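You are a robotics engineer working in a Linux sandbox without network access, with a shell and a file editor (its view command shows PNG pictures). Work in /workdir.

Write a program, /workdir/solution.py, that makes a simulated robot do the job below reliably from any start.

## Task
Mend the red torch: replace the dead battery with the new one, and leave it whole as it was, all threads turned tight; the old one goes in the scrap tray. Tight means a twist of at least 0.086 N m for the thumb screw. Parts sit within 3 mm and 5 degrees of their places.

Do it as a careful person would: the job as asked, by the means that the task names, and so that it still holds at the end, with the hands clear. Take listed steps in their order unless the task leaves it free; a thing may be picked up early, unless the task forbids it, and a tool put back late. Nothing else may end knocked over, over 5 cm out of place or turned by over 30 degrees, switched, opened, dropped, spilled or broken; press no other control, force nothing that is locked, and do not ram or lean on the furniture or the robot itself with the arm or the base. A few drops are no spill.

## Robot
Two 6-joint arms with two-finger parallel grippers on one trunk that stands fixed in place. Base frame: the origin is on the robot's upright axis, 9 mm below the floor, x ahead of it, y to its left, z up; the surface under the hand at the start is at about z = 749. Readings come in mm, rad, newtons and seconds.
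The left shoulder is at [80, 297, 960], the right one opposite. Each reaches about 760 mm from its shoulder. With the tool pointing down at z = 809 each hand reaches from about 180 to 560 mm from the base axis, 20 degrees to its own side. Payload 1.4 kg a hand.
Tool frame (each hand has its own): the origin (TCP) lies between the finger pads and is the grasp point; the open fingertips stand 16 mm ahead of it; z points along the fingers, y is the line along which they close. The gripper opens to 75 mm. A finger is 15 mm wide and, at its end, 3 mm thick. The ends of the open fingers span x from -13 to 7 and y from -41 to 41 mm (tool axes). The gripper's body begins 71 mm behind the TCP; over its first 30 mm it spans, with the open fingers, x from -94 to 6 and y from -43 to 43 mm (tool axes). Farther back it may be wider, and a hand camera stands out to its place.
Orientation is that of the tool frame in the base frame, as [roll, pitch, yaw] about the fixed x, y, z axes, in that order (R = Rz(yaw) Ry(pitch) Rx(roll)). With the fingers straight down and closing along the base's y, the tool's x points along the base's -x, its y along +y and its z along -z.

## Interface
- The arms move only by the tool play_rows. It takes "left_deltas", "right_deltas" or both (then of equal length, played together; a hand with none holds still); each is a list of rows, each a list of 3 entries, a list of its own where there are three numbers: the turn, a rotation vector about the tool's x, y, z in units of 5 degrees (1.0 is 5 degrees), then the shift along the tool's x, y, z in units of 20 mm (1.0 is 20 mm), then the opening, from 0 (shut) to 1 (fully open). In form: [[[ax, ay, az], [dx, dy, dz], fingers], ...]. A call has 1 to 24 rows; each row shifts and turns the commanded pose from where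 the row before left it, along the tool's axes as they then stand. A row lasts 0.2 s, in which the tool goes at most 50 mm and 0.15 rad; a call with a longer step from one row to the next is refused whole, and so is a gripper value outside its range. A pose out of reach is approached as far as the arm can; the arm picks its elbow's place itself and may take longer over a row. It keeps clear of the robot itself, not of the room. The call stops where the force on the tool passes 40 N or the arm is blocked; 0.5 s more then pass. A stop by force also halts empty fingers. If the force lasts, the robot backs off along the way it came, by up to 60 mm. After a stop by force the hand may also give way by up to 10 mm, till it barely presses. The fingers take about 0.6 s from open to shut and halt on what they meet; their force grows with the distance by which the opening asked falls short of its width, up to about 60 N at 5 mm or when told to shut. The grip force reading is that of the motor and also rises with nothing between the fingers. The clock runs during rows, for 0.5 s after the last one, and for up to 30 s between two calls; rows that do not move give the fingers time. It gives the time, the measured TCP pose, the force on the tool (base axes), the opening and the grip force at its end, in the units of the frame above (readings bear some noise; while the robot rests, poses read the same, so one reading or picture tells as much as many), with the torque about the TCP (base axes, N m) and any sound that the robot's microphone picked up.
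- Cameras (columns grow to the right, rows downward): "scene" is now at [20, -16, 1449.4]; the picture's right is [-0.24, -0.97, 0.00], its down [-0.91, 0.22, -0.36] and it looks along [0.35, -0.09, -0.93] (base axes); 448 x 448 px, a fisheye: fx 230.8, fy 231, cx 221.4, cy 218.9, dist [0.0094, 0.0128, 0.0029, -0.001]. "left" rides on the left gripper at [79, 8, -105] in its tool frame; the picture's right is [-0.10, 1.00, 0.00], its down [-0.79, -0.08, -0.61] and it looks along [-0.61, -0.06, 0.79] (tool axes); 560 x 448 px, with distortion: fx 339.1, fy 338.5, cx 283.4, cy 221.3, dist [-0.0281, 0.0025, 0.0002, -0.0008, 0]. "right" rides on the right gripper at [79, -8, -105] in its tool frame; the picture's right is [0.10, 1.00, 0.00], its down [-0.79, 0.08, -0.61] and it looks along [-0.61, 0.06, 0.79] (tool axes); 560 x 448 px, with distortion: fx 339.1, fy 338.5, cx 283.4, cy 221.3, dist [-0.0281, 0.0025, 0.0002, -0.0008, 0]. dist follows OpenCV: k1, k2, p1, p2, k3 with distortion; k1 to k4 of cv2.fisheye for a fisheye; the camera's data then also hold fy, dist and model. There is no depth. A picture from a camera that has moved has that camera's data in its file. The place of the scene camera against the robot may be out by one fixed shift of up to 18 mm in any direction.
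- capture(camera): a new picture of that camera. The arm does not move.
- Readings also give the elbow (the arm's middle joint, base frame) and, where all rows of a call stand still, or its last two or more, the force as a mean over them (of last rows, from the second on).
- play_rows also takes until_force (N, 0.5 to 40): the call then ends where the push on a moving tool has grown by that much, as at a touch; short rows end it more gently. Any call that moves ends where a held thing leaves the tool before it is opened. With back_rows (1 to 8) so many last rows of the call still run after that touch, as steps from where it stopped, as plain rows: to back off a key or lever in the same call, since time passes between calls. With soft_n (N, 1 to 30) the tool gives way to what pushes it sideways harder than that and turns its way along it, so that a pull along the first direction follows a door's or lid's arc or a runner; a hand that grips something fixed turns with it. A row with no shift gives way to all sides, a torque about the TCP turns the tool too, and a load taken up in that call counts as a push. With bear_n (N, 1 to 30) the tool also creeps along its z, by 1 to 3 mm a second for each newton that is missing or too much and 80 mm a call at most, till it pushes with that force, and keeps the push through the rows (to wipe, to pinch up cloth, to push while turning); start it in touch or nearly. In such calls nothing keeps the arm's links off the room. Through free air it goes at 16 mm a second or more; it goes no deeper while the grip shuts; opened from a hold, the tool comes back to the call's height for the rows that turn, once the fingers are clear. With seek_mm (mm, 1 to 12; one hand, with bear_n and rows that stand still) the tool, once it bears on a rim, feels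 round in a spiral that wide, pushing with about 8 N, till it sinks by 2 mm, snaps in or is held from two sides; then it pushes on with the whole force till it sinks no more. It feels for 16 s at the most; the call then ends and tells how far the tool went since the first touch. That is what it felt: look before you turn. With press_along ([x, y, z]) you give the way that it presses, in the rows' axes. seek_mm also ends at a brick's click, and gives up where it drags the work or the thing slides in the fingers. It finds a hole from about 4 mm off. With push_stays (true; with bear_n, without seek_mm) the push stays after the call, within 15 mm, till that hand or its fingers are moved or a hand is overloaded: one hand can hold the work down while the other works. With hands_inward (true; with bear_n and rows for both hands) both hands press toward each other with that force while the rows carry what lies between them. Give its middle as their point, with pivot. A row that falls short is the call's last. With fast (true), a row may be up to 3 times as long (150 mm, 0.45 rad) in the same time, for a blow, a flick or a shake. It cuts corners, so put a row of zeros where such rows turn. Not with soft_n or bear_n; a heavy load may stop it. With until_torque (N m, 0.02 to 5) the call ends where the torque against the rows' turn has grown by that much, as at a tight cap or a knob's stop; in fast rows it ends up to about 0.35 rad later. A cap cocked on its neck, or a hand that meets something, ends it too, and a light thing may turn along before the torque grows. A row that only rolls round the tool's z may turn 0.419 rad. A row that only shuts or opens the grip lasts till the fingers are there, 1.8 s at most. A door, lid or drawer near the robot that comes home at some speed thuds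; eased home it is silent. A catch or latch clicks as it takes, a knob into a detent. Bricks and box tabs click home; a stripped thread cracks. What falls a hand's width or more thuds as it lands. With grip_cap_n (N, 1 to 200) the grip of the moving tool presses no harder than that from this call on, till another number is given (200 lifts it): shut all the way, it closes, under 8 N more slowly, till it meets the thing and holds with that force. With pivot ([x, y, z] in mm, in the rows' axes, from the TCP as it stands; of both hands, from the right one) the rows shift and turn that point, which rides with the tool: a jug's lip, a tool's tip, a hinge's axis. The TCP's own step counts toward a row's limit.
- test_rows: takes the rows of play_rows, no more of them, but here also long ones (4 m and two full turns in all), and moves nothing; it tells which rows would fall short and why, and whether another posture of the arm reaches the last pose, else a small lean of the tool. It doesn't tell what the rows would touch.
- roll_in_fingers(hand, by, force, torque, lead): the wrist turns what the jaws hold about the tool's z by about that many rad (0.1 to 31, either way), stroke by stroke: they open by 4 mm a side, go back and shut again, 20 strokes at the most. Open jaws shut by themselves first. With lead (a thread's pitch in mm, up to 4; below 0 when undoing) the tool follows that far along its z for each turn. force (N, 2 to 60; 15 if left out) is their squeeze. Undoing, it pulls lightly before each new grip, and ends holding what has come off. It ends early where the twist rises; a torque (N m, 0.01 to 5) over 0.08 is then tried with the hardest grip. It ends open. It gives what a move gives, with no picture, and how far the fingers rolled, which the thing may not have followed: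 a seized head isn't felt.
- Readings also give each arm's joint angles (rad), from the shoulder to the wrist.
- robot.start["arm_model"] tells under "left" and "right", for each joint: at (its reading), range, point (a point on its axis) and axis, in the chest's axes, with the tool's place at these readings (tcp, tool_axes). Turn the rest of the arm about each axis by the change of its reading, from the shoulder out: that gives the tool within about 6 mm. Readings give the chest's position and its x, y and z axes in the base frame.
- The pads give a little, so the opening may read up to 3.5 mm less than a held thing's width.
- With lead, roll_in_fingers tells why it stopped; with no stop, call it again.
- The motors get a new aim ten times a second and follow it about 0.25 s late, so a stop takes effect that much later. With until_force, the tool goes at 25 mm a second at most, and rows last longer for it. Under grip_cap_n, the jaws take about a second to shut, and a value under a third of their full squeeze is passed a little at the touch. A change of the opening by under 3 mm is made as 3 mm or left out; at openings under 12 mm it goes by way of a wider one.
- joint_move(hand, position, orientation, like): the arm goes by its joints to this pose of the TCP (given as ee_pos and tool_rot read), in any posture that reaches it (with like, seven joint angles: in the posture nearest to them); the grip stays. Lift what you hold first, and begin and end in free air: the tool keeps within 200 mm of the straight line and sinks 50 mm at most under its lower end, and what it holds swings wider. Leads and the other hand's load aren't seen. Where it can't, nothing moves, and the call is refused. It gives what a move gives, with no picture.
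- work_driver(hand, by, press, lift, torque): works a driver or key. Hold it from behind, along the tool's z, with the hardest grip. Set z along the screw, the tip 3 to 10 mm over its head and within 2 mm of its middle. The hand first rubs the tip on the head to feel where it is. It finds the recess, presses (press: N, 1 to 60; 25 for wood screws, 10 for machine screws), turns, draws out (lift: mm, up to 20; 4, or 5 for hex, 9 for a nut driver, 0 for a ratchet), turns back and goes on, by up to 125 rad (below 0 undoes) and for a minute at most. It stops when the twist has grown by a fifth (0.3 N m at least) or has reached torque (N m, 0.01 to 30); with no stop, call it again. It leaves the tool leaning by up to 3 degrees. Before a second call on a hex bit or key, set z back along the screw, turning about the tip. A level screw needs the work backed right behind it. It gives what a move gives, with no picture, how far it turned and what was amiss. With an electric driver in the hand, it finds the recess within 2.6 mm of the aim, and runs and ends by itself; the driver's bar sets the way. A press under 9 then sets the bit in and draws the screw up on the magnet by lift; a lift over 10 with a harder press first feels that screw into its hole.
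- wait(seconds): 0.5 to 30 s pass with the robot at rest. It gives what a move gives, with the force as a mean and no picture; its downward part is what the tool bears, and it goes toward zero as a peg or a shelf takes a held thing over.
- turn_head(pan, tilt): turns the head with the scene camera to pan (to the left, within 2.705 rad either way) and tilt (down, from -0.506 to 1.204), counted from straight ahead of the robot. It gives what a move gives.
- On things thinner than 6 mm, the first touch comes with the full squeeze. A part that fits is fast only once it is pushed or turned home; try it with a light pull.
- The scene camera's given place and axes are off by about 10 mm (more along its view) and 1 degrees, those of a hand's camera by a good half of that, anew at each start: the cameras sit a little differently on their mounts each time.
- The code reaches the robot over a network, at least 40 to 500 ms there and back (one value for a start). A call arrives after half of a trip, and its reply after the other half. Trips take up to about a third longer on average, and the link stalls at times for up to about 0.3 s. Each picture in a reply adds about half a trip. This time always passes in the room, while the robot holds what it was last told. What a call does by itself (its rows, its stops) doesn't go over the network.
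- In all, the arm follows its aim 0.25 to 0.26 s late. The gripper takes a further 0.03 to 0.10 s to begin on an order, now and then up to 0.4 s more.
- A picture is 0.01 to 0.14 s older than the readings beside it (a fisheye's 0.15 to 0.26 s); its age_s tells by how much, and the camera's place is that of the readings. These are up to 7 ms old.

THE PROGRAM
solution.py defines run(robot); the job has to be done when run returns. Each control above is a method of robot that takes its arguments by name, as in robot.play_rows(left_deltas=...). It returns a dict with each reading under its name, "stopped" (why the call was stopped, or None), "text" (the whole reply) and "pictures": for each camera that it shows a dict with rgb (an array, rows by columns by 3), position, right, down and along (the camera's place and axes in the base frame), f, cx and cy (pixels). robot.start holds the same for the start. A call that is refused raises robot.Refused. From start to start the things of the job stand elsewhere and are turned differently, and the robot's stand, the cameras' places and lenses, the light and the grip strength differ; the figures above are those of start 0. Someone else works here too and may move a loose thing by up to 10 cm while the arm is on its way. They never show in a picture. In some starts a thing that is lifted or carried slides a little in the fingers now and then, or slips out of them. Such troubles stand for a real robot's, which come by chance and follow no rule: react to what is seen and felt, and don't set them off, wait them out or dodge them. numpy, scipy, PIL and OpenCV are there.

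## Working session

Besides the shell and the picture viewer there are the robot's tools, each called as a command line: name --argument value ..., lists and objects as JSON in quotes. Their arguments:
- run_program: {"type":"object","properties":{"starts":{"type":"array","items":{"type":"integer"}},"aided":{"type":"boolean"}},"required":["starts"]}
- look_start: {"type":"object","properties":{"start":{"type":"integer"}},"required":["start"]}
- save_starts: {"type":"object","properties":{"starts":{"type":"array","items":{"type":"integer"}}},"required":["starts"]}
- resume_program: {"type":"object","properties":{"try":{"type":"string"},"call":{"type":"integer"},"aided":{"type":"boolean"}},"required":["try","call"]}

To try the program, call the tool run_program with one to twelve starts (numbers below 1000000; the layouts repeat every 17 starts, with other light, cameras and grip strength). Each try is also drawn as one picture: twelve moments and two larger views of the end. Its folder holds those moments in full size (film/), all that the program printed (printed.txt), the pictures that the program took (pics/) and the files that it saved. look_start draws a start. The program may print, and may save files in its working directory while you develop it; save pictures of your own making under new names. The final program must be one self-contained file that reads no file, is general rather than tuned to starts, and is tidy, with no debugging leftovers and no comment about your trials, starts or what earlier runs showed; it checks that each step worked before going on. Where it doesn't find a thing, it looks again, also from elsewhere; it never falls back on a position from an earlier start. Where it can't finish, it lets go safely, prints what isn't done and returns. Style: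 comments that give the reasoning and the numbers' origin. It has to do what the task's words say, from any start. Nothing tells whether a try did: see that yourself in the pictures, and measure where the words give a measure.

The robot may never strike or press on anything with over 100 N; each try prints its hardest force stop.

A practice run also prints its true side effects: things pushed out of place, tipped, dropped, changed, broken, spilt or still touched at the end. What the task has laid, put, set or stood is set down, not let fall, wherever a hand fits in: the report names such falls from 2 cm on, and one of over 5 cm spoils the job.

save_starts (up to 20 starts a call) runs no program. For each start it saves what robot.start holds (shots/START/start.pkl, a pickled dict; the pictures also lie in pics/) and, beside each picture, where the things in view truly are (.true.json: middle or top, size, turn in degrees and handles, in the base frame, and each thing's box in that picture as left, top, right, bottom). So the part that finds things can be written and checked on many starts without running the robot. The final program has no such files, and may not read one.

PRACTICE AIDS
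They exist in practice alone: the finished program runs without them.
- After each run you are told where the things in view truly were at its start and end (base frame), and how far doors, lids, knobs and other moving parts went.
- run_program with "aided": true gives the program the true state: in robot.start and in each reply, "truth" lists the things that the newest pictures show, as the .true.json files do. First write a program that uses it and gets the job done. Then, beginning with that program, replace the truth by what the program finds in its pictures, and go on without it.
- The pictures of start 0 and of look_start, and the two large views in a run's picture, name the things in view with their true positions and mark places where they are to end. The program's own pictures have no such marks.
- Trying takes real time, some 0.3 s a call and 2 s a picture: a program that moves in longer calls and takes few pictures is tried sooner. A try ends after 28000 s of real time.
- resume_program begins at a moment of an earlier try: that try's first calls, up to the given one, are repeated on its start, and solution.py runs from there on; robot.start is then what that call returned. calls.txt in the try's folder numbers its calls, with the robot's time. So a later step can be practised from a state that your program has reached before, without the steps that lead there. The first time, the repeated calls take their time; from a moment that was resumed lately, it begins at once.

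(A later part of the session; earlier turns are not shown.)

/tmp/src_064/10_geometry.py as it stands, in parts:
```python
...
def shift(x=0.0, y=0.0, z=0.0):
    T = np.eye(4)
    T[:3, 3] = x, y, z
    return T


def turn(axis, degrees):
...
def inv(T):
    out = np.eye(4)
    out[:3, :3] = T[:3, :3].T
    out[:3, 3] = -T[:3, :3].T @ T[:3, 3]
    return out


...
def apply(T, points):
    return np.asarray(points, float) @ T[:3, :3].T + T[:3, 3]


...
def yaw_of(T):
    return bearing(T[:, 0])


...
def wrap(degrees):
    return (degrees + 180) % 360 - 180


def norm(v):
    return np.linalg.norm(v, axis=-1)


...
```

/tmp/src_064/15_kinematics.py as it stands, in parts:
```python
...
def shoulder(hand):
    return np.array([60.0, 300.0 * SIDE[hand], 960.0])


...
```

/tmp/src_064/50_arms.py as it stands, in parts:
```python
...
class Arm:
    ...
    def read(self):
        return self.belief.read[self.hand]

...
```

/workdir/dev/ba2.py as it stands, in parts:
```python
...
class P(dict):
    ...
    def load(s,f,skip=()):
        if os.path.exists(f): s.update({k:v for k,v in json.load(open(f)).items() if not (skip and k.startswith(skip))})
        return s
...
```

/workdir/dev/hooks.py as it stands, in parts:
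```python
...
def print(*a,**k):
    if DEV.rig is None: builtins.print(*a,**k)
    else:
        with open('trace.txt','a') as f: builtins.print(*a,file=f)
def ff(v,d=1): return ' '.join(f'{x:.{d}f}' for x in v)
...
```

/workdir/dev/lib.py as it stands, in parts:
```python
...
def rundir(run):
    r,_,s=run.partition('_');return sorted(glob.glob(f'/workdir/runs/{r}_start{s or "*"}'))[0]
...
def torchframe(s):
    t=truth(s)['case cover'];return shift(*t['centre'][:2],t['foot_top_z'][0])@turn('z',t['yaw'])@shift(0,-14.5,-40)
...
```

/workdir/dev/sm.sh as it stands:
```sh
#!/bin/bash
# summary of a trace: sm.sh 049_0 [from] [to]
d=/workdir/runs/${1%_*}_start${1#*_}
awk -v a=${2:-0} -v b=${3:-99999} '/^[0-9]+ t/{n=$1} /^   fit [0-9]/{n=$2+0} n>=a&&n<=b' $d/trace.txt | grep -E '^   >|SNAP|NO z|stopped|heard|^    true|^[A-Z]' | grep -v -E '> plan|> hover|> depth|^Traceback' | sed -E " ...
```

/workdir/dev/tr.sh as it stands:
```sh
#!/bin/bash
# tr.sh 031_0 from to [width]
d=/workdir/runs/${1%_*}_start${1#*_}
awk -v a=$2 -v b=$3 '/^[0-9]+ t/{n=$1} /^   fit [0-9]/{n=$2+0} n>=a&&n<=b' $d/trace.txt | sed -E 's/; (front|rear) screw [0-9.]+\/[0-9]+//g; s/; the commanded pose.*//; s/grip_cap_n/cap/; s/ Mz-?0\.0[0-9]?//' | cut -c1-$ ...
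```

run_program --starts '[104,106,107,109,110,111,114,117,118]' --aided true

```text
start 104: the program ran to its end; ended at 973 s after 466 calls; force stops 0; side effects: none; picture: runs/064_start104/film.png
truly, at the start (base frame, mm): new battery middle [685.0, -13.0, 764.0], turned -2.0 degrees; case cover middle [500.0, 73.0, 808.0], turned -41.0 degrees; grip clip middle [504.0, 133.0, 792.0], turned -41.0 degrees; thumb screw middle [414.0, 130.0, 807.0], turned -41.0 degrees; thumb screw middle [521.0, 36.0, 807.0], turned -41.0 degrees; scrap tray top [555.0, -161.0, 753.0], turned -41.0 degrees; torch body middle [500.0, 73.0, 786.0], turned -41.0 degrees; brown mailer right lid wing middle [191.0, 439.0, 750.0], turned to 0.0 degrees (shut 90.0, open 0.0); scrap tray middle [555.0, -161.0, 761.0], turned -41.0 degrees; leaflet middle [707.0, 242.0, 882.0], turned -51.0 degrees; brown mailer front wall middle [-44.0, 317.0, 750.0], turned to 0.0 degrees (shut 90.0, open 0.0); brown mailer lid middle [120.0, 502.0, 750.0], turned to -0.0 degrees (shut 90.0, open 0.0)
truly, at the end (base frame, mm): new battery middle [685.0, -13.0, 764.0], turned -2.0 degrees; side lamp middle [513.0, 242.0, 753.0], turned -27.0 degrees; case cover middle [378.0, 414.0, 768.0], turned 34.0 degrees; battery keeper middle [464.0, 338.0, 754.0], turned -41.0 degrees; grip clip middle [325.0, 435.0, 760.0], turned 34.0 degrees; dead battery middle [556.0, -164.0, 768.0], turned -41.0 degrees; scrap tray top [555.0, -161.0, 753.0], turned -41.0 degrees; torch body middle [500.0, 73.0, 786.0], turned -42.0 degrees; scrap tray middle [555.0, -161.0, 761.0], turned -41.0 degrees; brown mailer right lid wing middle [191.0, 439.0, 750.0], turned to 0.0 degrees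 (shut 90.0, open 0.0); brown mailer tuck flap middle [171.0, 560.0, 750.0], turned to -0.0 degrees (shut 90.0, open 0.0); brown mailer lid middle [120.0, 502.0, 750.0], turned to -0.0 degrees (shut 90.0, open 0.0); leaflet middle [723.0, 256.0, 882.0], turned -55.0 degrees; leaflet middle [285.0, 714.0, 882.0], turned -41.0 degrees; brown mailer left lid wing middle [48.0, 565.0, 750.0], turned to 0.0 degrees (shut 90.0, open 0.0); brown mailer left back ear middle [-12.0, 508.0, 750.0], turned to 0.0 degrees (shut 90.0, open 0.0)
truly, parts that move: brown mailer right lid wing turns from 90 (shut) to 0 (open) degrees: 0 at the start, 0 to 0 on the way, 0 at the end; brown mailer front wall turns from 90 (shut) to 0 (open) degrees: 0 at the start, 0 to 0 on the way, 0 at the end; brown mailer lid turns from 90 (shut) to 0 (open) degrees: -0 at the start, -0 to -0 on the way, -0 at the end; brown mailer tuck flap turns from 90 (shut) to 0 (open) degrees: -0 at the start, -0 to -0 on the way, -0 at the end; brown mailer left lid wing turns from 90 (shut) to 0 (open) degrees: 0 at the start, 0 to 0 on the way, 0 at the end; brown mailer left back ear turns from 90 (shut) to 0 (open) degrees: 0 at the start, 0 to 0 on the way, 0 at the end; brown mailer right inner wall turns from 90 (shut) to 0 (open) degrees: -0 at the start, -0 to -0 on the way, -0 at the end; brown mailer right wall top turns from 90 (shut) to 0 (open) degrees: -0 at the start, -0 to -0 on the way, -0 at the end
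371 the new battery doesn't stay where it is seen
406 the new battery doesn't stay where it is seen
441 the new battery doesn't stay where it is seen
466 the new battery doesn't stay where it is seen
FAILED RuntimeError('too many')

start 106: the program ran to its end; ended at 411 s after 263 calls; force stops 0; side effects: wt dead is still touched; picture: runs/064_start106/film.png
truly, at the start (base frame, mm): new battery middle [581.0, -5.0, 749.0], turned 52.0 degrees; case cover middle [421.0, 136.0, 794.0], turned -46.0 degrees; grip clip middle [430.0, 195.0, 777.0], turned -46.0 degrees; thumb screw middle [340.0, 200.0, 793.0], turned -46.0 degrees; thumb screw middle [438.0, 97.0, 793.0], turned -46.0 degrees; scrap tray top [456.0, -102.0, 738.0], turned -46.0 degrees; torch body middle [421.0, 136.0, 771.0], turned -46.0 degrees; scrap tray middle [456.0, -102.0, 747.0], turned -46.0 degrees; leaflet middle [724.0, 277.0, 867.0], turned -42.0 degrees
truly, at the end (base frame, mm): new battery middle [581.0, -5.0, 749.0], turned 52.0 degrees; side lamp middle [436.0, 288.0, 739.0], turned -46.0 degrees; battery keeper middle [506.0, 218.0, 739.0], turned -46.0 degrees; dead battery middle [388.0, 150.0, 772.0], turned -46.0 degrees; scrap tray top [456.0, -102.0, 738.0], turned -46.0 degrees; torch body middle [421.0, 136.0, 771.0], turned -46.0 degrees; scrap tray middle [456.0, -102.0, 747.0], turned -46.0 degrees; leaflet middle [724.0, 277.0, 867.0], turned -42.0 degrees
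truly, parts that move: brown mailer tuck flap turns from 90 (shut) to 0 (open) degrees: -0 at the start, -0 to -0 on the way, -0 at the end; brown mailer lid turns from 90 (shut) to 0 (open) degrees: -0 at the start, -0 to -0 on the way, -0 at the end; brown mailer back wall turns from 90 (shut) to 0 (open) degrees: -0 at the start, -0 to -0 on the way, -0 at the end; brown mailer right lid wing turns from 90 (shut) to 0 (open) degrees: 0 at the start, 0 to 0 on the way, 0 at the end; brown mailer right inner wall turns from 90 (shut) to 0 (open) degrees: -0 at the start, -0 to -0 on the way, -0 at the end; brown mailer right back ear turns from 90 (shut) to 0 (open) degrees: 0 at the start, 0 to 0 on the way, 0 at the end; brown mailer front wall turns from 90 (shut) to 0 (open) degrees: 0 at the start, 0 to 0 on the way, 0 at the end; brown mailer left lid wing turns from 90 (shut) to 0 (open) degrees: 0 at the start, 0 to 0 on the way, 0 at the end
227 there is no room to hold the torch down
238 there is no room to hold the torch down
249 there is no room to hold the torch down
263 there is no room to hold the torch down
FAILED RuntimeError('too many')

start 107: the program ran to its end; ended at 2500 s after 451 calls; force stops 0; side effects: wp leaflet tipped; wp leaflet on the floor; wp leaflet was pushed out of place; picture: runs/064_start107/film.png
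truly, at the start (base frame, mm): new battery middle [726.0, 39.0, 764.0], turned 139.0 degrees; case cover middle [472.0, 122.0, 809.0], turned -40.0 degrees; grip clip middle [475.0, 181.0, 793.0], turned -40.0 degrees; thumb screw middle [385.0, 176.0, 808.0], turned -40.0 degrees; scrap tray top [610.0, -43.0, 753.0], turned 24.0 degrees; torch body middle [472.0, 122.0, 786.0], turned -40.0 degrees; leaflet middle [587.0, 375.0, 882.0], turned -51.0 degrees; scrap tray middle [610.0, -43.0, 762.0], turned 24.0 degrees
truly, at the end (base frame, mm): new battery middle [191.0, 634.0, 767.0], turned -67.0 degrees; case cover middle [331.0, 46.0, 769.0], turned -39.0 degrees; grip clip middle [335.0, 104.0, 760.0], turned -39.0 degrees; dead battery middle [608.0, -43.0, 768.0], turned 24.0 degrees; scrap tray top [610.0, -43.0, 753.0], turned 24.0 degrees; torch body middle [474.0, 122.0, 786.0], turned -40.0 degrees; scrap tray middle [610.0, -43.0, 762.0], turned 24.0 degrees
truly, parts that move: brown mailer tuck flap turns from 90 (shut) to 0 (open) degrees: -0 at the start, -0 to -0 on the way, -0 at the end; brown mailer lid turns from 90 (shut) to 0 (open) degrees: -0 at the start, -0 to -0 on the way, 0 at the end; brown mailer back wall turns from 90 (shut) to 0 (open) degrees: -0 at the start, -0 to -0 on the way, -0 at the end; brown mailer left lid wing turns from 90 (shut) to 0 (open) degrees: 0 at the start, 0 to 0 on the way, 0 at the end; brown mailer left back ear turns from 90 (shut) to 0 (open) degrees: 0 at the start, 0 to 0 on the way, 0 at the end; brown mailer right lid wing turns from 90 (shut) to 0 (open) degrees: 0 at the start, 0 to 0 on the way, 0 at the end; brown mailer right inner wall turns from 90 (shut) to 0 (open) degrees: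 -0 at the start, -0 to -0 on the way, -0 at the end; brown mailer right wall top turns from 90 (shut) to 0 (open) degrees: -0 at the start, -0 to -0 on the way, -0 at the end
331 the new battery is nowhere in sight
379 the new battery is nowhere in sight
414 the new battery is nowhere in sight
451 the new battery is nowhere in sight
FAILED RuntimeError('too many')

start 109: the program ran to its end; ended at 376 s after 278 calls; force stops 0; side effects: wt dead is still touched; picture: runs/064_start109/film.png
truly, at the start (base frame, mm): new battery middle [569.0, -100.0, 755.0], turned -81.0 degrees; case cover middle [427.0, 72.0, 800.0], turned -45.0 degrees; grip clip middle [436.0, 131.0, 784.0], turned -45.0 degrees; thumb screw middle [345.0, 134.0, 799.0], turned -45.0 degrees; scrap tray top [465.0, -166.0, 744.0], turned -45.0 degrees; torch body middle [427.0, 72.0, 777.0], turned -45.0 degrees; scrap tray middle [465.0, -166.0, 753.0], turned -45.0 degrees; leaflet middle [616.0, 268.0, 873.0], turned -57.0 degrees
truly, at the end (base frame, mm): new battery middle [569.0, -100.0, 755.0], turned -81.0 degrees; case cover middle [362.0, 445.0, 760.0], turned 45.0 degrees; battery keeper middle [496.0, 194.0, 746.0], turned -46.0 degrees; dead battery middle [394.0, 84.0, 778.0], turned -46.0 degrees; scrap tray top [465.0, -166.0, 744.0], turned -45.0 degrees; torch body middle [427.0, 71.0, 777.0], turned -46.0 degrees; scrap tray middle [465.0, -166.0, 753.0], turned -45.0 degrees; leaflet middle [653.0, 294.0, 873.0], turned -61.0 degrees
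truly, parts that move: brown mailer tuck flap turns from 90 (shut) to 0 (open) degrees: -0 at the start, -0 to -0 on the way, -0 at the end; brown mailer lid turns from 90 (shut) to 0 (open) degrees: -0 at the start, -0 to -0 on the way, -0 at the end; brown mailer back wall turns from 90 (shut) to 0 (open) degrees: -0 at the start, -0 to -0 on the way, -0 at the end; brown mailer left lid wing turns from 90 (shut) to 0 (open) degrees: 0 at the start, 0 to 0 on the way, 0 at the end; brown mailer right lid wing turns from 90 (shut) to 0 (open) degrees: 0 at the start, 0 to 0 on the way, 0 at the end; brown mailer right inner wall turns from 90 (shut) to 0 (open) degrees: -0 at the start, -0 to -0 on the way, -0 at the end; brown mailer right back ear turns from 90 (shut) to 0 (open) degrees: 0 at the start, 0 to 0 on the way, 0 at the end; brown mailer front wall turns from 90 (shut) to 0 (open) degrees: 0 at the start, 0 to 0 on the way, 0 at the end
242 there is no room to hold the torch down
253 there is no room to hold the torch down
264 there is no room to hold the torch down
278 there is no room to hold the torch down
FAILED RuntimeError('too many')

start 110: the program ran to its end; ended at 822 s after 608 calls; force stops 0; side effects: none; picture: runs/064_start110/film.png
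truly, at the start (base frame, mm): new battery middle [467.0, 218.0, 750.0], turned -5.0 degrees; case cover middle [386.0, 132.0, 794.0], turned -44.0 degrees; grip clip middle [393.0, 191.0, 778.0], turned -44.0 degrees; thumb screw middle [302.0, 192.0, 793.0], turned -44.0 degrees; thumb screw middle [405.0, 94.0, 793.0], turned -44.0 degrees; scrap tray top [581.0, -4.0, 739.0], turned -3.0 degrees; torch body middle [386.0, 132.0, 772.0], turned -44.0 degrees; leaflet middle [603.0, 346.0, 868.0], turned -47.0 degrees; scrap tray middle [581.0, -4.0, 747.0], turned -3.0 degrees; brown mailer right lid wing middle [92.0, 510.0, 736.0], turned to 0.0 degrees (shut 90.0, open 0.0)
truly, at the end (base frame, mm): case cover middle [386.0, 132.0, 794.0], turned -44.0 degrees; grip clip middle [393.0, 191.0, 778.0], turned -45.0 degrees; thumb screw middle [303.0, 192.0, 793.0], turned -143.0 degrees; dead battery middle [578.0, -8.0, 754.0], turned -3.0 degrees; scrap tray top [581.0, -4.0, 739.0], turned -3.0 degrees; leaflet middle [603.0, 346.0, 868.0], turned -47.0 degrees; torch body middle [386.0, 132.0, 772.0], turned -44.0 degrees; brown mailer lid middle [23.0, 576.0, 736.0], turned to -0.0 degrees (shut 90.0, open 0.0); leaflet middle [198.0, 781.0, 868.0], turned -44.0 degrees; brown mailer back wall middle [-33.0, 517.0, 736.0], turned to -0.0 degrees (shut 90.0, open 0.0); scrap tray middle [581.0, -4.0, 747.0], turned -3.0 degrees
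truly, parts that move: brown mailer right lid wing turns from 90 (shut) to 0 (open) degrees: 0 at the start, 0 to 0 on the way, 0 at the end; brown mailer tuck flap turns from 90 (shut) to 0 (open) degrees: -0 at the start, -0 to -0 on the way, -0 at the end; brown mailer lid turns from 90 (shut) to 0 (open) degrees: -0 at the start, -0 to -0 on the way, -0 at the end; brown mailer back wall turns from 90 (shut) to 0 (open) degrees: -0 at the start, -0 to -0 on the way, -0 at the end; brown mailer front wall turns from 90 (shut) to 0 (open) degrees: 0 at the start, 0 to 0 on the way, 0 at the end; brown mailer left lid wing turns from 90 (shut) to 0 (open) degrees: 0 at the start, 0 to 0 on the way, 0 at the end

start 111: the program ran to its end; ended at 374 s after 264 calls; force stops 0; side effects: wt dead is still touched; picture: runs/064_start111/film.png
truly, at the start (base frame, mm): new battery middle [558.0, -87.0, 752.0], turned 80.0 degrees; case cover middle [398.0, 102.0, 797.0], turned -51.0 degrees; grip clip middle [412.0, 160.0, 781.0], turned -51.0 degrees; thumb screw middle [323.0, 172.0, 796.0], turned -51.0 degrees; thumb screw middle [412.0, 62.0, 796.0], turned -51.0 degrees; scrap tray top [414.0, -138.0, 741.0], turned -51.0 degrees; torch body middle [398.0, 102.0, 774.0], turned -51.0 degrees; scrap tray middle [414.0, -138.0, 750.0], turned -51.0 degrees; leaflet middle [606.0, 300.0, 870.0], turned -37.0 degrees
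truly, at the end (base frame, mm): new battery middle [558.0, -87.0, 752.0], turned 80.0 degrees; side lamp middle [490.0, 204.0, 742.0], turned -36.0 degrees; case cover middle [263.0, 390.0, 757.0], turned -80.0 degrees; dead battery middle [365.0, 118.0, 775.0], turned -51.0 degrees; scrap tray top [414.0, -138.0, 741.0], turned -51.0 degrees; torch body middle [398.0, 102.0, 774.0], turned -51.0 degrees; scrap tray middle [414.0, -138.0, 750.0], turned -51.0 degrees; leaflet middle [612.0, 307.0, 870.0], turned -38.0 degrees
truly, parts that move: brown mailer tuck flap turns from 90 (shut) to 0 (open) degrees: -0 at the start, -0 to -0 on the way, -0 at the end; brown mailer lid turns from 90 (shut) to 0 (open) degrees: -0 at the start, -0 to -0 on the way, -0 at the end; brown mailer back wall turns from 90 (shut) to 0 (open) degrees: -0 at the start, -0 to -0 on the way, -0 at the end; brown mailer left lid wing turns from 90 (shut) to 0 (open) degrees: 0 at the start, 0 to 0 on the way, 0 at the end; brown mailer right lid wing turns from 90 (shut) to 0 (open) degrees: 0 at the start, 0 to 0 on the way, 0 at the end; brown mailer right inner wall turns from 90 (shut) to 0 (open) degrees: -0 at the start, -0 to -0 on the way, -0 at the end; brown mailer right back ear turns from 90 (shut) to 0 (open) degrees: 0 at the start, 0 to 0 on the way, 0 at the end; brown mailer front wall turns from 90 (shut) to 0 (open) degrees: 0 at the start, 0 to 0 on the way, 0 at the end
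227 there is no room to hold the torch down
241 there is no room to hold the torch down
252 there is no room to hold the torch down
264 there is no room to hold the torch down
FAILED RuntimeError('too many')

start 114: the program ran to its end; ended at 1056 s after 768 calls; force stops 0; side effects: none; picture: runs/064_start114/film.png
truly, at the start (base frame, mm): new battery middle [689.0, -47.0, 758.0], turned 102.0 degrees; case cover middle [491.0, 65.0, 803.0], turned -46.0 degrees; grip clip middle [500.0, 124.0, 787.0], turned -46.0 degrees; thumb screw middle [410.0, 128.0, 802.0], turned -46.0 degrees; scrap tray top [528.0, -173.0, 747.0], turned -46.0 degrees; torch body middle [491.0, 65.0, 780.0], turned -46.0 degrees; scrap tray middle [528.0, -173.0, 756.0], turned -46.0 degrees; brown mailer right lid wing middle [212.0, 454.0, 745.0], turned to 0.0 degrees (shut 90.0, open 0.0)
truly, at the end (base frame, mm): case cover middle [491.0, 66.0, 803.0], turned -46.0 degrees; grip clip middle [500.0, 124.0, 787.0], turned -46.0 degrees; thumb screw middle [508.0, 26.0, 802.0], turned -50.0 degrees; dead battery middle [533.0, -181.0, 763.0], turned -45.0 degrees; scrap tray top [528.0, -173.0, 747.0], turned -46.0 degrees; brown mailer right lid wing middle [212.0, 454.0, 745.0], turned to 0.0 degrees (shut 90.0, open 0.0); brown mailer lid middle [146.0, 523.0, 745.0], turned to -0.0 degrees (shut 90.0, open 0.0); brown mailer tuck flap middle [201.0, 577.0, 745.0], turned to -0.0 degrees (shut 90.0, open 0.0); brown mailer back wall middle [87.0, 466.0, 745.0], turned to -0.0 degrees (shut 90.0, open 0.0); leaflet middle [328.0, 720.0, 876.0], turned -46.0 degrees; brown mailer left lid wing middle [79.0, 591.0, 745.0], turned to 0.0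 degrees (shut 90.0, open 0.0); brown mailer left back ear middle [15.0, 539.0, 745.0], turned to 0.0 degrees (shut 90.0, open 0.0); scrap tray middle [528.0, -173.0, 756.0], turned -46.0 degrees; brown mailer left outer wall middle [-52.0, 491.0, 745.0], turned to -0.0 degrees (shut 90.0, open 0.0)
truly, parts that move: brown mailer right lid wing turns from 90 (shut) to 0 (open) degrees: 0 at the start, 0 to 0 on the way, 0 at the end; brown mailer tuck flap turns from 90 (shut) to 0 (open) degrees: -0 at the start, -0 to -0 on the way, -0 at the end; brown mailer lid turns from 90 (shut) to 0 (open) degrees: -0 at the start, -0 to -0 on the way, -0 at the end; brown mailer back wall turns from 90 (shut) to 0 (open) degrees: -0 at the start, -0 to -0 on the way, -0 at the end; brown mailer left lid wing turns from 90 (shut) to 0 (open) degrees: 0 at the start, 0 to 0 on the way, 0 at the end; brown mailer left back ear turns from 90 (shut) to 0 (open) degrees: 0 at the start, 0 to 0 on the way, 0 at the end; brown mailer left outer wall turns from 90 (shut) to 0 (open) degrees: -0 at the start, -0 to -0 on the way, -0 at the end; brown mailer right inner wall turns from 90 (shut) to 0 (open) degrees: -0 at the start, -0 to -0 on the way, -0 at the end

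start 117: the program ran to its end; ended at 900 s after 638 calls; force stops 0; side effects: none; picture: runs/064_start117/film.png
truly, at the start (base frame, mm): new battery middle [661.0, -97.0, 760.0], turned -56.0 degrees; case cover middle [505.0, 65.0, 805.0], turned -39.0 degrees; grip clip middle [507.0, 124.0, 789.0], turned -39.0 degrees; thumb screw middle [417.0, 118.0, 804.0], turned -39.0 degrees; thumb screw middle [528.0, 28.0, 804.0], turned -39.0 degrees; scrap tray top [570.0, -167.0, 749.0], turned -39.0 degrees; brown mailer right lid wing middle [182.0, 418.0, 747.0], turned to 0.0 degrees (shut 90.0, open 0.0); brown mailer tuck flap middle [157.0, 538.0, 747.0], turned to -0.0 degrees (shut 90.0, open 0.0); leaflet middle [265.0, 696.0, 878.0], turned -39.0 degrees; brown mailer left lid wing middle [34.0, 538.0, 747.0], turned to 0.0 degrees (shut 90.0, open 0.0); brown mailer right inner wall middle [147.0, 235.0, 747.0], turned to -0.0 degrees (shut 90.0, open 0.0); torch body middle [505.0, 65.0, 782.0], turned -39.0 degrees; scrap tray middle [570.0, -167.0, 758.0], turned -39.0 degrees; brown mailer left outer wall middle [-85.0, 423.0, 747.0], turned to -0.0 degrees (shut 90.0, open 0.0); brown mailer front wall middle [-48.0, 286.0, 747.0], turned to 0.0 degrees (shut 90.0, open 0.0)
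truly, at the end (base frame, mm): case cover middle [506.0, 65.0, 805.0], turned -39.0 degrees; grip clip middle [527.0, 109.0, 793.0], turned -40.0 degrees; dead battery middle [570.0, -170.0, 765.0], turned -39.0 degrees; scrap tray top [570.0, -167.0, 749.0], turned -39.0 degrees; torch body middle [506.0, 65.0, 782.0], turned -39.0 degrees; leaflet middle [755.0, 258.0, 878.0], turned -52.0 degrees; scrap tray middle [570.0, -167.0, 758.0], turned -39.0 degrees
truly, parts that move: brown mailer right lid wing turns from 90 (shut) to 0 (open) degrees: 0 at the start, 0 to 0 on the way, 0 at the end; brown mailer tuck flap turns from 90 (shut) to 0 (open) degrees: -0 at the start, -0 to -0 on the way, -0 at the end; brown mailer left lid wing turns from 90 (shut) to 0 (open) degrees: 0 at the start, 0 to 0 on the way, 0 at the end; brown mailer right inner wall turns from 90 (shut) to 0 (open) degrees: -0 at the start, -0 to -0 on the way, -0 at the end; brown mailer left outer wall turns from 90 (shut) to 0 (open) degrees: -0 at the start, -0 to -0 on the way, -0 at the end; brown mailer front wall turns from 90 (shut) to 0 (open) degrees: 0 at the start, 0 to 0 on the way, 0 at the end; brown mailer right wall top turns from 90 (shut) to 0 (open) degrees: -0 at the start, -0 to -0 on the way, -0 at the end; brown mailer right outer wall turns from 90 (shut) to 0 (open) degrees: -0 at the start, -0 to -0 on the way, -0 at the end
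508 the clip doesn't snap on
560 the clip doesn't snap on
600 the clip doesn't snap on
638 the clip doesn't snap on
FAILED RuntimeError('too many')

start 118: the program ran to its end; ended at 918 s after 677 calls; force stops 0; side effects: none; picture: runs/064_start118/film.png
truly, at the start (base frame, mm): new battery middle [642.0, 160.0, 747.0], turned 121.0 degrees; case cover middle [450.0, 148.0, 792.0], turned -38.0 degrees; grip clip middle [452.0, 208.0, 776.0], turned -38.0 degrees; thumb screw middle [361.0, 200.0, 791.0], turned -38.0 degrees; scrap tray top [518.0, -83.0, 736.0], turned -38.0 degrees; torch body middle [450.0, 148.0, 769.0], turned -38.0 degrees; scrap tray middle [518.0, -83.0, 745.0], turned -38.0 degrees; leaflet middle [612.0, 400.0, 865.0], turned -42.0 degrees
truly, at the end (base frame, mm): case cover middle [451.0, 147.0, 792.0], turned -39.0 degrees; grip clip middle [452.0, 207.0, 776.0], turned -39.0 degrees; thumb screw middle [362.0, 200.0, 791.0], turned -180.0 degrees; dead battery middle [519.0, -87.0, 751.0], turned -38.0 degrees; scrap tray top [518.0, -83.0, 736.0], turned -38.0 degrees; brown mailer lid middle [47.0, 556.0, 734.0], turned to -0.0 degrees (shut 90.0, open 0.0); torch body middle [450.0, 148.0, 769.0], turned -39.0 degrees; brown mailer back wall middle [-3.0, 492.0, 734.0], turned to -0.0 degrees (shut 90.0, open 0.0); leaflet middle [200.0, 778.0, 865.0], turned -38.0 degrees; brown mailer middle [-54.0, 427.0, 734.0], turned -38.0 degrees
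truly, parts that move: brown mailer tuck flap turns from 90 (shut) to 0 (open) degrees: -0 at the start, -0 to -0 on the way, -0 at the end; brown mailer lid turns from 90 (shut) to 0 (open) degrees: -0 at the start, -0 to -0 on the way, -0 at the end; brown mailer back wall turns from 90 (shut) to 0 (open) degrees: -0 at the start, -0 to -0 on the way, -0 at the end; brown mailer right lid wing turns from 90 (shut) to 0 (open) degrees: 0 at the start, 0 to 0 on the way, 0 at the end; brown mailer right inner wall turns from 90 (shut) to 0 (open) degrees: -0 at the start, -0 to -0 on the way, -0 at the end; brown mailer right wall top turns from 90 (shut) to 0 (open) degrees: -0 at the start, -0 to -0 on the way, -0 at the end; brown mailer right outer wall turns from 90 (shut) to 0 (open) degrees: -0 at the start, -0 to -0 on the way, -0 at the end; brown mailer right back ear turns from 90 (shut) to 0 (open) degrees: 0 at the start, 0 to 0 on the way, 0 at the end
438 the jaws didn't get hold of the clip
```

```bash
cd /workdir && cat > /tmp/t7.py <<'E'
exec(open('/workdir/dev/lib.py').read())
seen={}
for d in sorted(glob.glob('/workdir/runs/06[34]*')+glob.glob('/workdir/runs/059*')):
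    s=int(d.split('start')[1]);T=torchframe(s%17)
    L=pickle.load(open(d+'/log.pkl','rb'))
    c=[t for n,k,o in L for t in o.get('truth') or [] if t['name']=='case cover' and 'centre' in t][0];T=shift(*c['centre'][:2],c['foot_top_z'][0])@turn('z',c['yaw'])@shift(0,-14.5,-40)
    for n,k,o in L[:250]:
        for t in o.get('truth') or []:
            if t['name']=='leaflet' and 'centre' in t:
                p=apply(inv(T),t['centre']);key=(s,p[0]<-400)
                if key not in seen:
                    seen[key]=1
                    if len(seen)==1: print(t)
                    if not key[1] or s<3: print(s,ff(p,0),round(wrap(t['yaw']-yaw_of(T))),t.get('size'),'L',ff(apply(inv(T),shoulder('left'))[:2],0))
E
python3 /tmp/t7.py; W=60 dev/sm.sh 064_107 240 331 | cut -c1-1500; grep '> plan' runs/064_start107/trace.txt | sed -E "s/   > plan //; s/[(),']//g"
```

```text
{'name': 'leaflet', 'centre': [694.0, 6.0, 873.0], 'size': [420.0, 193.0, 265.0], 'yaw': -89.0, 'tilt': 0, 'foot_top_z': [740.0, 1006.0]}
10 -67 266 133 -5 [420.0, 193.0, 265.0] L -426 -334
12 112 332 132 1 [420.0, 193.0, 265.0] L -468 -132
2 -583 357 133 0 [420.0, 193.0, 265.0] L -481 -103
2 45 278 133 -10 [420.0, 193.0, 265.0] L -481 -103
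3 58 322 133 1 [420.0, 193.0, 265.0] L -392 -154
5 -74 281 133 -11 [420.0, 193.0, 265.0] L -330 -114
6 -55 332 133 -4 [420.0, 193.0, 265.0] L -476 -106
0 26 318 133 -6 [420.0, 193.0, 265.0] L -346 -197
0 -586 350 133 0 [420.0, 193.0, 265.0] L -346 -197
1 -80 308 132 3 [420.0, 193.0, 265.0] L -372 -195
1 -585 352 132 0 [420.0, 193.0, 265.0] L -372 -195
11 -69 321 133 5 [420.0, 193.0, 265.0] L -388 -207
13 56 329 133 4 [420.0, 193.0, 265.0] L -465 -94
14 78 270 133 15 [420.0, 193.0, 265.0] L -424 -130
15 100 234 133 10 [420.0, 193.0, 265.0] L -494 -83
104 45 278 133 -10 [420.0, 193.0, 265.0] L -481 -103
106 109 330 133 4 [420.0, 193.0, 265.0] L -369 -131
107 -75 282 133 -11 [420.0, 193.0, 265.0] L -430 -114
109 -5 287 133 -12 [420.0, 193.0, 265.0] L -421 -84
110 7 319 133 -3 [420.0, 193.0, 265.0] L -351 -91
111 -23 301 133 14 [420.0, 193.0, 265.0] L -367 -124
114 112 332 133 1 [420.0, 193.0, 265.0] L -468 -132
117 100 234 133 10 [420.0, 193.0, 265.0] L -494 -83
118 -27 313 133 -4 [420.0, 193.0, 265.0] L -401 -106
out 44.74 -0.0 0.4 40.0 -0.1 -0.3 -0.2|# 268 7 dead battery in the scrap tray|NO 279l 0.59 new battery|NO 285l 0.42 new battery|NO 326r 0.30 body|Trying to fit the new battery: the new battery is nowhere in|at find < unmoved < set_down < fetch < bring_in < fit_batter|# 331 trouble|
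dead battery left 0 0 0 0 0 30 40 -130 -15 right 0 32 0  13 211 -25 63
new battery left 180 56 24 0 0 6 40 -150 -105 left 0 0 0  22 -35 0 0
cover left 0 0 0 0 0 21 -60 -150 0
dead battery left 0 24 0 0 0 41 140 -150 0 right 0 32 0  46 211 -25 63
new battery left 180 56 24 0 0 7 -320 170 -45 left 0 0 0  12 -35 3 -0
lamp left 0 0 0 0 0 17 -100 130 30
dead battery left 0 24 0 0 0 40 140 -150 0 right 0 32 0  46 211 -25 63
new battery left 180 56 24 0 0 7 -320 170 -45 left 0 0 0  12 -34 0 0
keeper left 0 0 0 0 0 33 -220 170 0
dead battery left 0 24 0 0 0 40 140 -150 0 right 0 32 0  46 211 -25 63
dead battery right 0 32 0 0 0 45 211 -25 63
new battery left 180 56 24 0 0 7 -320 170 -45 left 0 0 0  11 -32 0 -0
new battery left 0 0 0 0 0 11 -29 2 -1
new battery left 0 0 0 10 0 2 -29 2 -1
new battery left 180 0 0 0 0 31 -200 -10 -75
new battery left 180 0 0 0 0 31 -200 -10 -75
```

View /workdir/runs/064_start107/film.png

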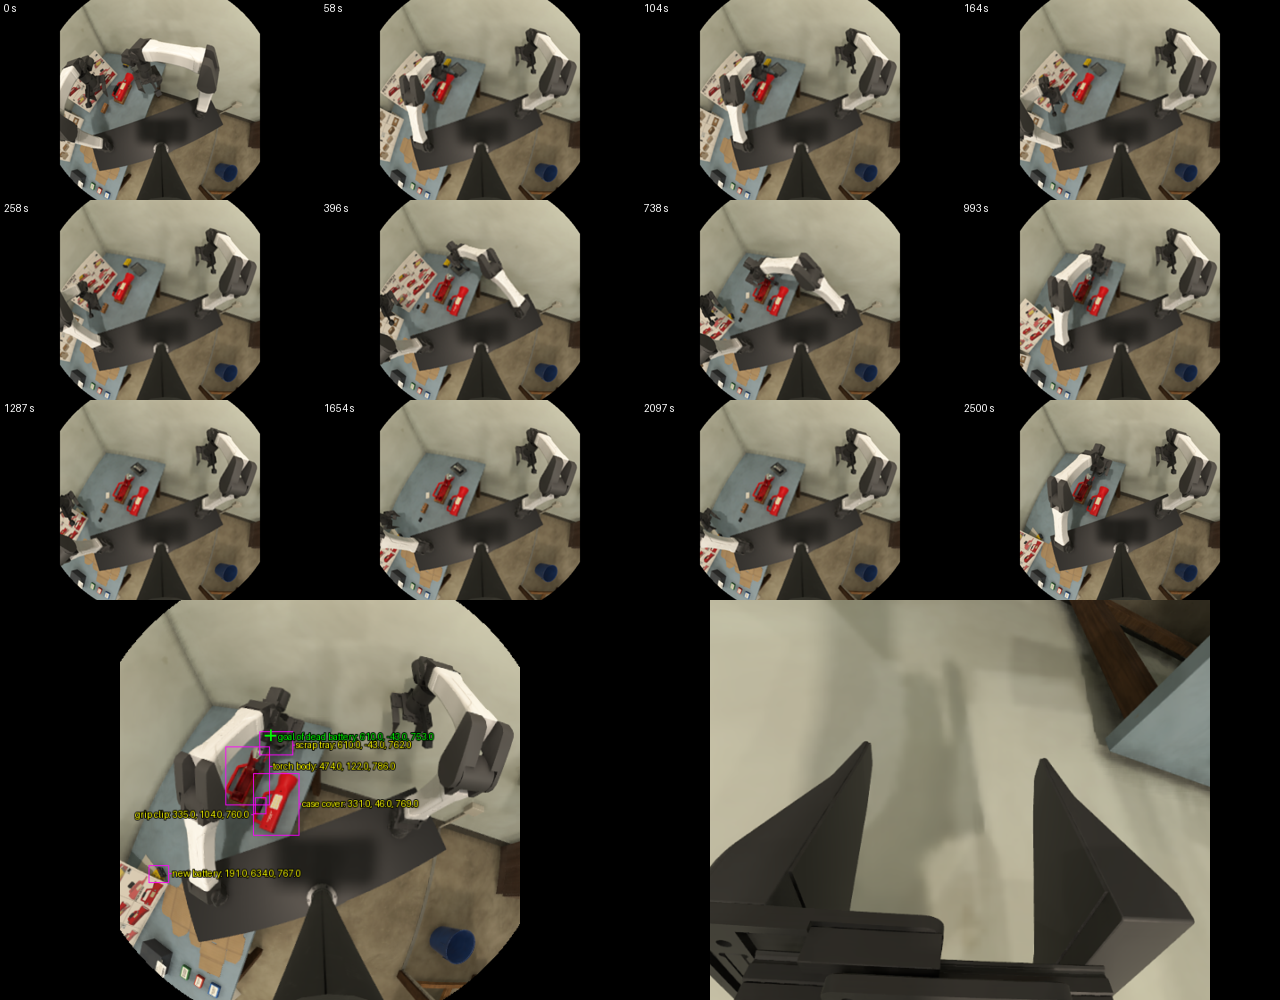

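```bash
cd /workdir && dev/tr.sh 064_104 328 352 150 | grep -v 'cradle 0' | sed -E "s/[(),']//g"; grep -n -A22 'def gap' src/20_shapes.py | head -24
```

```text
328 t593 R3  tip[199.2 -124.8 33.0] r[-0.0 11.4 0.2] push[0.1 -0.2 -0.2] o43.6 g55 
329 t595 R2  tip[199.1 -127.0 26.6] r[0.0 11.3 -0.3] push[0.2 0.5 -2.4] o43.6 g55 
330 t596 R1  tip[198.6 -126.7 27.1] r[0.2 11.2 -0.4] push[0.2 0.2 -0.3] o43.6 g54 
331 t597 R2  tip[198.1 -127.8 24.5] r[0.1 11.4 -0.7] push[-0.1 0.1 0.5] o57.6 g0 
332 t599 R2  tip[198.4 -129.0 68.9] r[0.0 11.6 -0.6] push[-0.3 -0.2 0.2] o57.6 g0 
   fit: not in view cradle
   fit: not in view cradle
   fit 333r 0.94 z2.2 dead battery 0.94/175 [3.8 -0.5 0.1 -0.6 -4.9 0.1]
== SNAP 333 7 dead battery in the scrap tray 788 s
   > plan new battery right 0 52 12 10 0 16 -20 -130 0 left 0 0 0  19 -33 0 -0
334 t603 R10  tip[190.0 66.3 62.7] r[49.3 52.0 -0.2] push[0.1 0.2 -0.4] o74.6 g0 
   fit: not in view cradle
   fit: not in view cradle
   fit 335r 0.65 z1.6 new battery 0.65/127 [-0.9 1.1 -1.0 -0.0 -0.1 -0.3]
336 t606 R2  tip[190.3 67.3 33.3] r[48.6 52.3 -0.0] push[-0.3 -0.4 0.4] o74.6 g0 
   fit: not in view cradle
   fit: not in view cradle
   fit: not in view new battery
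   spot new battery 0.02 [421 -5 -5 94 l1]
338 t609 R2  tip[190.2 67.1 65.0] r[48.8 52.0 -0.0] push[-0.2 -0.5 0.7] o74.6 g0 
339 t612 R7  tip[153.2 -24.8 114.5] r[66.2 34.7 0.1] push[0.1 -0.1 0.5] o74.6 g0 
   fit 340r 0.93 z2.7 body 0.93/81 [-12.4 -2.0 -0.1 0.4 0.2 -0.9]
   spot new battery 1.01 [197 70 -1 39 l0]
   fit 340r 0.98 z1.0 new battery 0.98/214 [-0.2 -0.1 -0.8 -0.1 0.0 0.1]
   > plan new battery right 0 48 24 10 0 13 -20 -130 0 left 0 0 0  19 -33 0 -0
341 t622 R6  tip[183.3 57.6 64.8] r[49.0 48.1 -0.2] push[0.3 0.7 -0.7] o74.6 g0 
   fit: not in view cradle
   fit: not in view cradle
   fit 342r 0.76 z2.5 new battery 0.76/119 [-0.3 3.3 0.1 -0.0 -0.3 -0.1]
343 t624 R2  tip[180.9 60.1 36.5] r[49.1 48.3 -0.2] push[0.4 0.7 -0.6] Mz0.11 o74.6 g0 
   fit: not in view new battery
   spot new battery 0.06 [150 25 -1 -45 l0]
345 t629 R7  tip[152.3 -24.2 112.6] r[66.2 34.7 -0.4] push[-0.2 -0.6 0.8] o74.6 g0 
   fit 346r 0.97 z0.6 body 0.97/75 [0.4 -0.9 -0.5 -0.4 0.2 -0.3]
   spot new battery 1.01 [197 69 -1 39 l0]
   fit 346r 0.97 z1.0 new battery 0.97/214 [-0.1 -0.1 -1.0 -0.1 0.1 0.0]
   > plan new battery right 0 48 24 10 0 12 -20 -130 0 left 0 0 0  19 -33 0 -0
347 t639 R6  tip[183.5 58.4 61.8] r[49.2 48.1 -0.3] push[-0.2 -0.1 0.2] o74.6 g0 
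   fit: not in view cradle
   fit: not in view cradle
   fit 348r 0.73 z2.4 new battery 0.73/85 [0.0 3.5 0.3 0.0 -0.2 0.1]
349 t641 R2  tip[179.5 59.6 34.3] r[49.3 48.1 -0.3] push[0.2 0.4 -0.2] o74.6 g0 
   fit: not in view new battery
   spot new battery 0.14 [122 8 3 -44 l1]
351 t645 R1  tip[181.3 57.3 46.9] r[48.8 48.2 0.4] push[-0.6 -0.8 0.8] o74.6 g0 
352 t647 R7  tip[152.6 -25.4 115.1] r[65.9 34.8 -0.4] push[-0.1 -0.5 0.2] o74.6 g0 
72:    def gap(self, points):
73-        """The distance to the nearest of the points: 40 at most, less near corners, below 0 inside."""
74-        outside = np.maximum(self.points.min(0) - points, points - self.points.max(0)).max(1)
75-        heights = points[outside < 40] @ self.planes[:, :3].T + self.planes[:, 3]
76-        return np.maximum.reduceat(heights, self.first[:-1], axis=1).min(initial=40)
77-
78-    def cast(self, origin, rays):
79-        """Distance, colour and face normal where each unit ray first meets the shape."""
80-        distance = np.full(len(rays), np.inf)
81-        colour = np.full(len(rays), ANY)
82-        normal = np.zeros((len(rays), 3))
83-        to_middle = self.middle - origin
84-        near = norm(to_middle) ** 2 - (rays @ to_middle.T) ** 2 < self.radius ** 2
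85-        for k in np.flatnonzero(near.any(0)):
86-            which = np.flatnonzero(near[:, k])
87-            planes = self.planes[self.first[k]:self.first[k + 1]]
88-            slope = rays[which] @ planes[:, :3].T + 1e-12
89-            t = -(planes[:, :3] @ origin + planes[:, 3]) / slope
90-            entries = np.where(slope < 0, t, -np.inf)
91-            enter, leave = entries.max(1), np.where(slope > 0, t, np.inf).min(1)
92-            hit = (enter < leave) & (enter > 0) & (enter < distance[which])
93-            distance[which[hit]], colour[which[hit]] = enter[hit], self.colour[k]
94-            normal[which[hit]] = planes[entries[hit].argmax(1), :3]
```

save_starts --starts '[170,171,172,173,174,175,176,177,178,179,180,181,182,183,184,185,186]'

```text
shots/170: start.pkl, pics/000_scene.true.json, pics/000_right.true.json, pics/000_left.true.json
shots/171: start.pkl, pics/000_scene.true.json, pics/000_right.true.json, pics/000_left.true.json
shots/172: start.pkl, pics/000_scene.true.json, pics/000_right.true.json, pics/000_left.true.json
shots/173: start.pkl, pics/000_scene.true.json, pics/000_right.true.json, pics/000_left.true.json
shots/174: start.pkl, pics/000_scene.true.json, pics/000_right.true.json, pics/000_left.true.json
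shots/175: start.pkl, pics/000_scene.true.json, pics/000_right.true.json, pics/000_left.true.json
shots/176: start.pkl, pics/000_scene.true.json, pics/000_right.true.json, pics/000_left.true.json
shots/177: start.pkl, pics/000_scene.true.json, pics/000_right.true.json, pics/000_left.true.json
shots/178: start.pkl, pics/000_scene.true.json, pics/000_right.true.json, pics/000_left.true.json
shots/179: start.pkl, pics/000_scene.true.json, pics/000_right.true.json, pics/000_left.true.json
shots/180: start.pkl, pics/000_scene.true.json, pics/000_right.true.json, pics/000_left.true.json
shots/181: start.pkl, pics/000_scene.true.json, pics/000_right.true.json, pics/000_left.true.json
shots/182: start.pkl, pics/000_scene.true.json, pics/000_right.true.json, pics/000_left.true.json
shots/183: start.pkl, pics/000_scene.true.json, pics/000_right.true.json, pics/000_left.true.json
shots/184: start.pkl, pics/000_scene.true.json, pics/000_right.true.json, pics/000_left.true.json
shots/185: start.pkl, pics/000_scene.true.json, pics/000_right.true.json, pics/000_left.true.json
shots/186: start.pkl, pics/000_scene.true.json, pics/000_right.true.json, pics/000_left.true.json
```

```bash
cd /workdir && cat > /tmp/t8.py <<'E'
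exec(open('/workdir/dev/lib.py').read())
import collections
R=collections.defaultdict(list)
for s in sorted(int(d.split('/')[-1]) for d in glob.glob('/workdir/shots/*')):
    try: T=torchframe(s)
    except KeyError: R[s%17].append(f'{s}:?');continue
    R[s%17].append(f"{s}: {ff(apply(inv(T),shoulder('left'))[:2],0)} {-yaw_of(T):.0f}")
for k in sorted(R): print(' | '.join(R[k]))
E
python3 /tmp/t8.py; dev/tr.sh 064_117 468 508 140 | grep -v 'cradle 0' | sed -E "s/[(),']//g; s/ r\[[^]]*\]//; s/ t[0-9]+//"
```

```text
0: -346 -197 51 | 170: -396 -147 51
1: -372 -195 47 | 171: -372 -195 47
2: -481 -103 41 | 172: -481 -103 41
3: -392 -154 42 | 173: -392 -154 42
4: -468 -131 46 | 174: -468 -131 46
5: -330 -114 40 | 175: -330 -114 40
6: -476 -106 47 | 176: -376 -106 47
7: -421 -84 45 | 177: -421 -84 45
8: -351 -91 44 | 178: -351 -91 44
9: -367 -124 51 | 179: -416 -274 51
10: -426 -334 84 | 180: -326 -104 39
11: -388 -207 50 | 181: -388 -207 50
12: -468 -132 46 | 182: -468 -132 46
13: -465 -94 42 | 183: -465 -94 42
14: -424 -130 42 | 184: -374 -80 42
15: -494 -83 39 | 185: -494 -83 39
16: -401 -106 38 | 186: -401 -106 38
468 L1  tip[16.5 -0.9 44.6] push[0.2 0.3 -0.3] o55.5 g31 
469 L2  tip[16.7 -0.9 44.1] push[0.2 0.1 -0.2] o69.6 g0 
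470 L2  tip[15.5 -0.1 87.1] push[0.1 -0.0 0.5] o69.6 g0 
   fit 471l 0.94 z0.2 cover 0.94/360 [-0.1 0.1 0.1 0.0 0.0 0.0]
   > off seat cover True -0.7 -0.4 1.2 -0.6 0.4 0.1
== SNAP 471 11 cover back 911 s
   > plan clip left 0 8 0 0 0 24 -22 63 -0
472 L4  tip[-22.6 61.2 85.0] push[-0.0 0.1 0.8] o39.6 g0 
474 L2  tip[-23.0 61.1 57.0] push[0.2 -0.1 0.6] o29.6 g0 
476 L1  tip[-22.8 62.1 57.8] push[0.3 -0.1 0.4] o29.6 g0 
477 L2  tip[-21.1 61.1 44.8] push[0.3 0.2 -0.8] o29.6 g0 
478 L1  tip[-22.0 62.2 42.2] push[0.2 0.1 0.0] o29.6 g0 
479 L2 cap=30 tip[-22.1 62.2 40.2] push[-0.2 -0.2 0.7] o17.5 g31 
   > hold 15 -28.5 -20.6 77.2 12.2 153.2 84.9
480 R16  tip[-37.2 -65.5 145.9] push[0.0 -0.2 0.5] o0.0 g36 
482 R4  tip[-27.4 -9.5 81.1] push[0.0 1.8 -1.1] o0.0 g36 
484 R1  tip[-26.4 -7.9 75.4] push[-0.1 0.0 0.2] o0.0 g36 
485 R8  tip[-27.4 -13.3 62.2] push[-0.2 3.3 -13.3] Mz-0.13 o0.0 g36 
486 L4  tip[-26.6 61.5 40.8] push[-0.4 0.1 -0.9] o17.5 g31 
487 L7  tip[-17.7 61.0 41.4] push[0.3 0.4 -1.4] o17.5 g30 
488 L5  tip[-20.5 62.5 41.2] push[-0.3 0.1 -1.0] o17.5 g31 
489 L2  tip[-20.6 61.2 40.7] push[-0.4 0.1 -0.8] o17.5 g31 
490 L3  tip[-20.7 62.2 40.2] push[-0.1 0.3 -5.4] o17.5 g30 
491 L2  tip[-20.2 61.9 41.6] push[-0.1 -0.0 -0.3] o17.5 g31 
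492 L2  tip[-19.7 61.8 41.5] push[-0.1 -0.1 -0.3] o31.5 g0 
493 L2  tip[-22.1 63.0 70.0] push[-0.2 -0.2 0.1] o31.5 g0 
494 L2  tip[-21.7 63.3 71.5] push[-0.1 -0.1 -0.3] o7.0 g0 
496 L1  tip[-20.5 62.3 65.7] push[-0.4 -0.1 -0.3] o7.0 g0 
497 L1  tip[-21.4 62.8 65.2] push[-0.0 -0.0 -0.3] o7.0 g0 
498 L7  tip[-25.8 58.9 50.9] push[0.2 0.6 -5.8] o6.9 g0 
499 L4  tip[-33.7 59.1 47.6] push[0.7 0.2 -9.2] o7.0 g0 
500 L4  tip[-33.4 59.4 44.9] push[0.3 0.0 -12.3] o6.9 g0 
501 L4  tip[-33.5 58.7 43.6] push[0.3 0.1 -16.1] o6.9 g0 
502 L4  tip[-34.1 58.8 42.0] push[-0.1 -0.0 -20.6] Mz0.13 o6.9 g0 
503 L4  tip[-35.5 57.7 39.9] push[-0.6 -0.1 -24.9] o6.9 g0 
504 L8  tip[-27.9 62.7 61.1] push[0.9 0.1 -0.0] o7.0 g0 
505 R4  tip[-24.7 -6.2 80.9] push[0.3 -0.9 -0.1] o0.0 g36 
506 R4  tip[-36.4 -63.4 146.5] push[0.3 -3.0 1.2] o0.0 g36 
507 L2  tip[-22.2 62.4 92.6] push[0.1 0.1 -0.2] o50.3 g0 
    true case cover 15.0 15.1 60.0 yaw 0 tilt 0 40 80
    true grip clip 3.6 62.5 48.0 yaw -1 tilt 2 36 60
   fit 508l 0.45 NO z0.4 clip 0.45/122 [0.3 0.0 0.3 0.1 -0.1 -0.1]
   > off seat clip False 1.7 -0.5 2.7 -0.4 -0.6 -0.4
Trying to snap the handles clip on: the clip doesnt snap on.
   > at fit_clip
== SNAP 508 trouble 1150 s
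```

```bash
cd /workdir && cat > dev/clip.py <<'E'
exec(open('/workdir/dev/lib.py').read())
for run in sys.argv[1:]:
    last=None;out=[]
    for n,k,o in pickle.load(open(rundir(run)+'/log.pkl','rb')):
        t={t['name']:t for t in o.get('truth') or [] if 'centre' in t}
        if n=='capture' and 'grip clip' in t and 'case cover' in t:
            c=t['case cover'];T=shift(*c['centre'])@turn('z',c['yaw'])@shift(0,-14.5,-19.4);p=apply(inv(T),t['grip clip']['centre'])-[-36,62,2.5]
            if last is None or norm(p-last)>3: out.append(f"{o['n']}: {ff(p,0)} t{t['grip clip']['tilt']}/{c['tilt']}");last=p
    print(run,' | '.join(out))
E
python3 dev/clip.py 064_117 064_118 064_110 064_114 063_0 063_10 063_13 063_14;  python3 -c "
import cv2,numpy as np
a=[cv2.imread(f) for f in ('runs/064_start117/fit_0473.jpg','runs/064_start117/fit_0508.jpg')]
cv2.imwrite('dev/m.png',cv2.resize(np.hstack(a),None,fx=.7,fy=.7,interpolation=cv2.INTER_AREA))"
```

```text
064_117 1: 0 -0 1 t0/0 | 232: 7 -0 8 t0/0 | 452: 9 0 3 t5/1 | 508: 25 -0 5 t2/0 | 548: 21 1 4 t7/0 | 600: 25 -0 5 t1/0
064_118 1: 1 1 1 t0/0 | 180: 3 0 -3 t6/6 | 186: 3 0 8 t0/0 | 407: -0 0 2 t2/2
064_110 1: 0 -0 1 t0/0 | 194: 2 -0 8 t0/0 | 371: 1 0 1 t1/1
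064_114 1: -0 -0 1 t0/0 | 236: 3 -0 8 t0/0 | 456: 6 1 3 t5/0 | 501: -0 -0 2 t0/0
063_0 1: -0 -0 1 t0/0 | 183: -6 -4 26 t50/50 | 190: 9 1 -10 t28/28 | 192: -1 -0 1 t1/1 | 198: 3 -0 8 t0/0 | 382: 5 -0 3 t5/0 | 399: 3 1 7 t3/8 | 424: 4 0 3 t3/0 | 483: 1 -1 2 t0/0
063_10 1: -0 1 1 t0/0 | 224: 1 -1 8 t0/0 | 469: -0 1 2 t2/2 | 486: -2 -0 6 t8/8 | 498: -0 0 3 t3/3
063_13 1: 0 -0 1 t0/0 | 207: 1 -1 8 t0/0 | 390: 4 0 3 t5/1 | 418: 1 0 6 t3/0 | 432: 0 -0 2 t0/0
063_14 1: 0 -0 1 t0/0 | 180: 1 0 9 t0/0 | 409: 0 -0 1 t0/0
```

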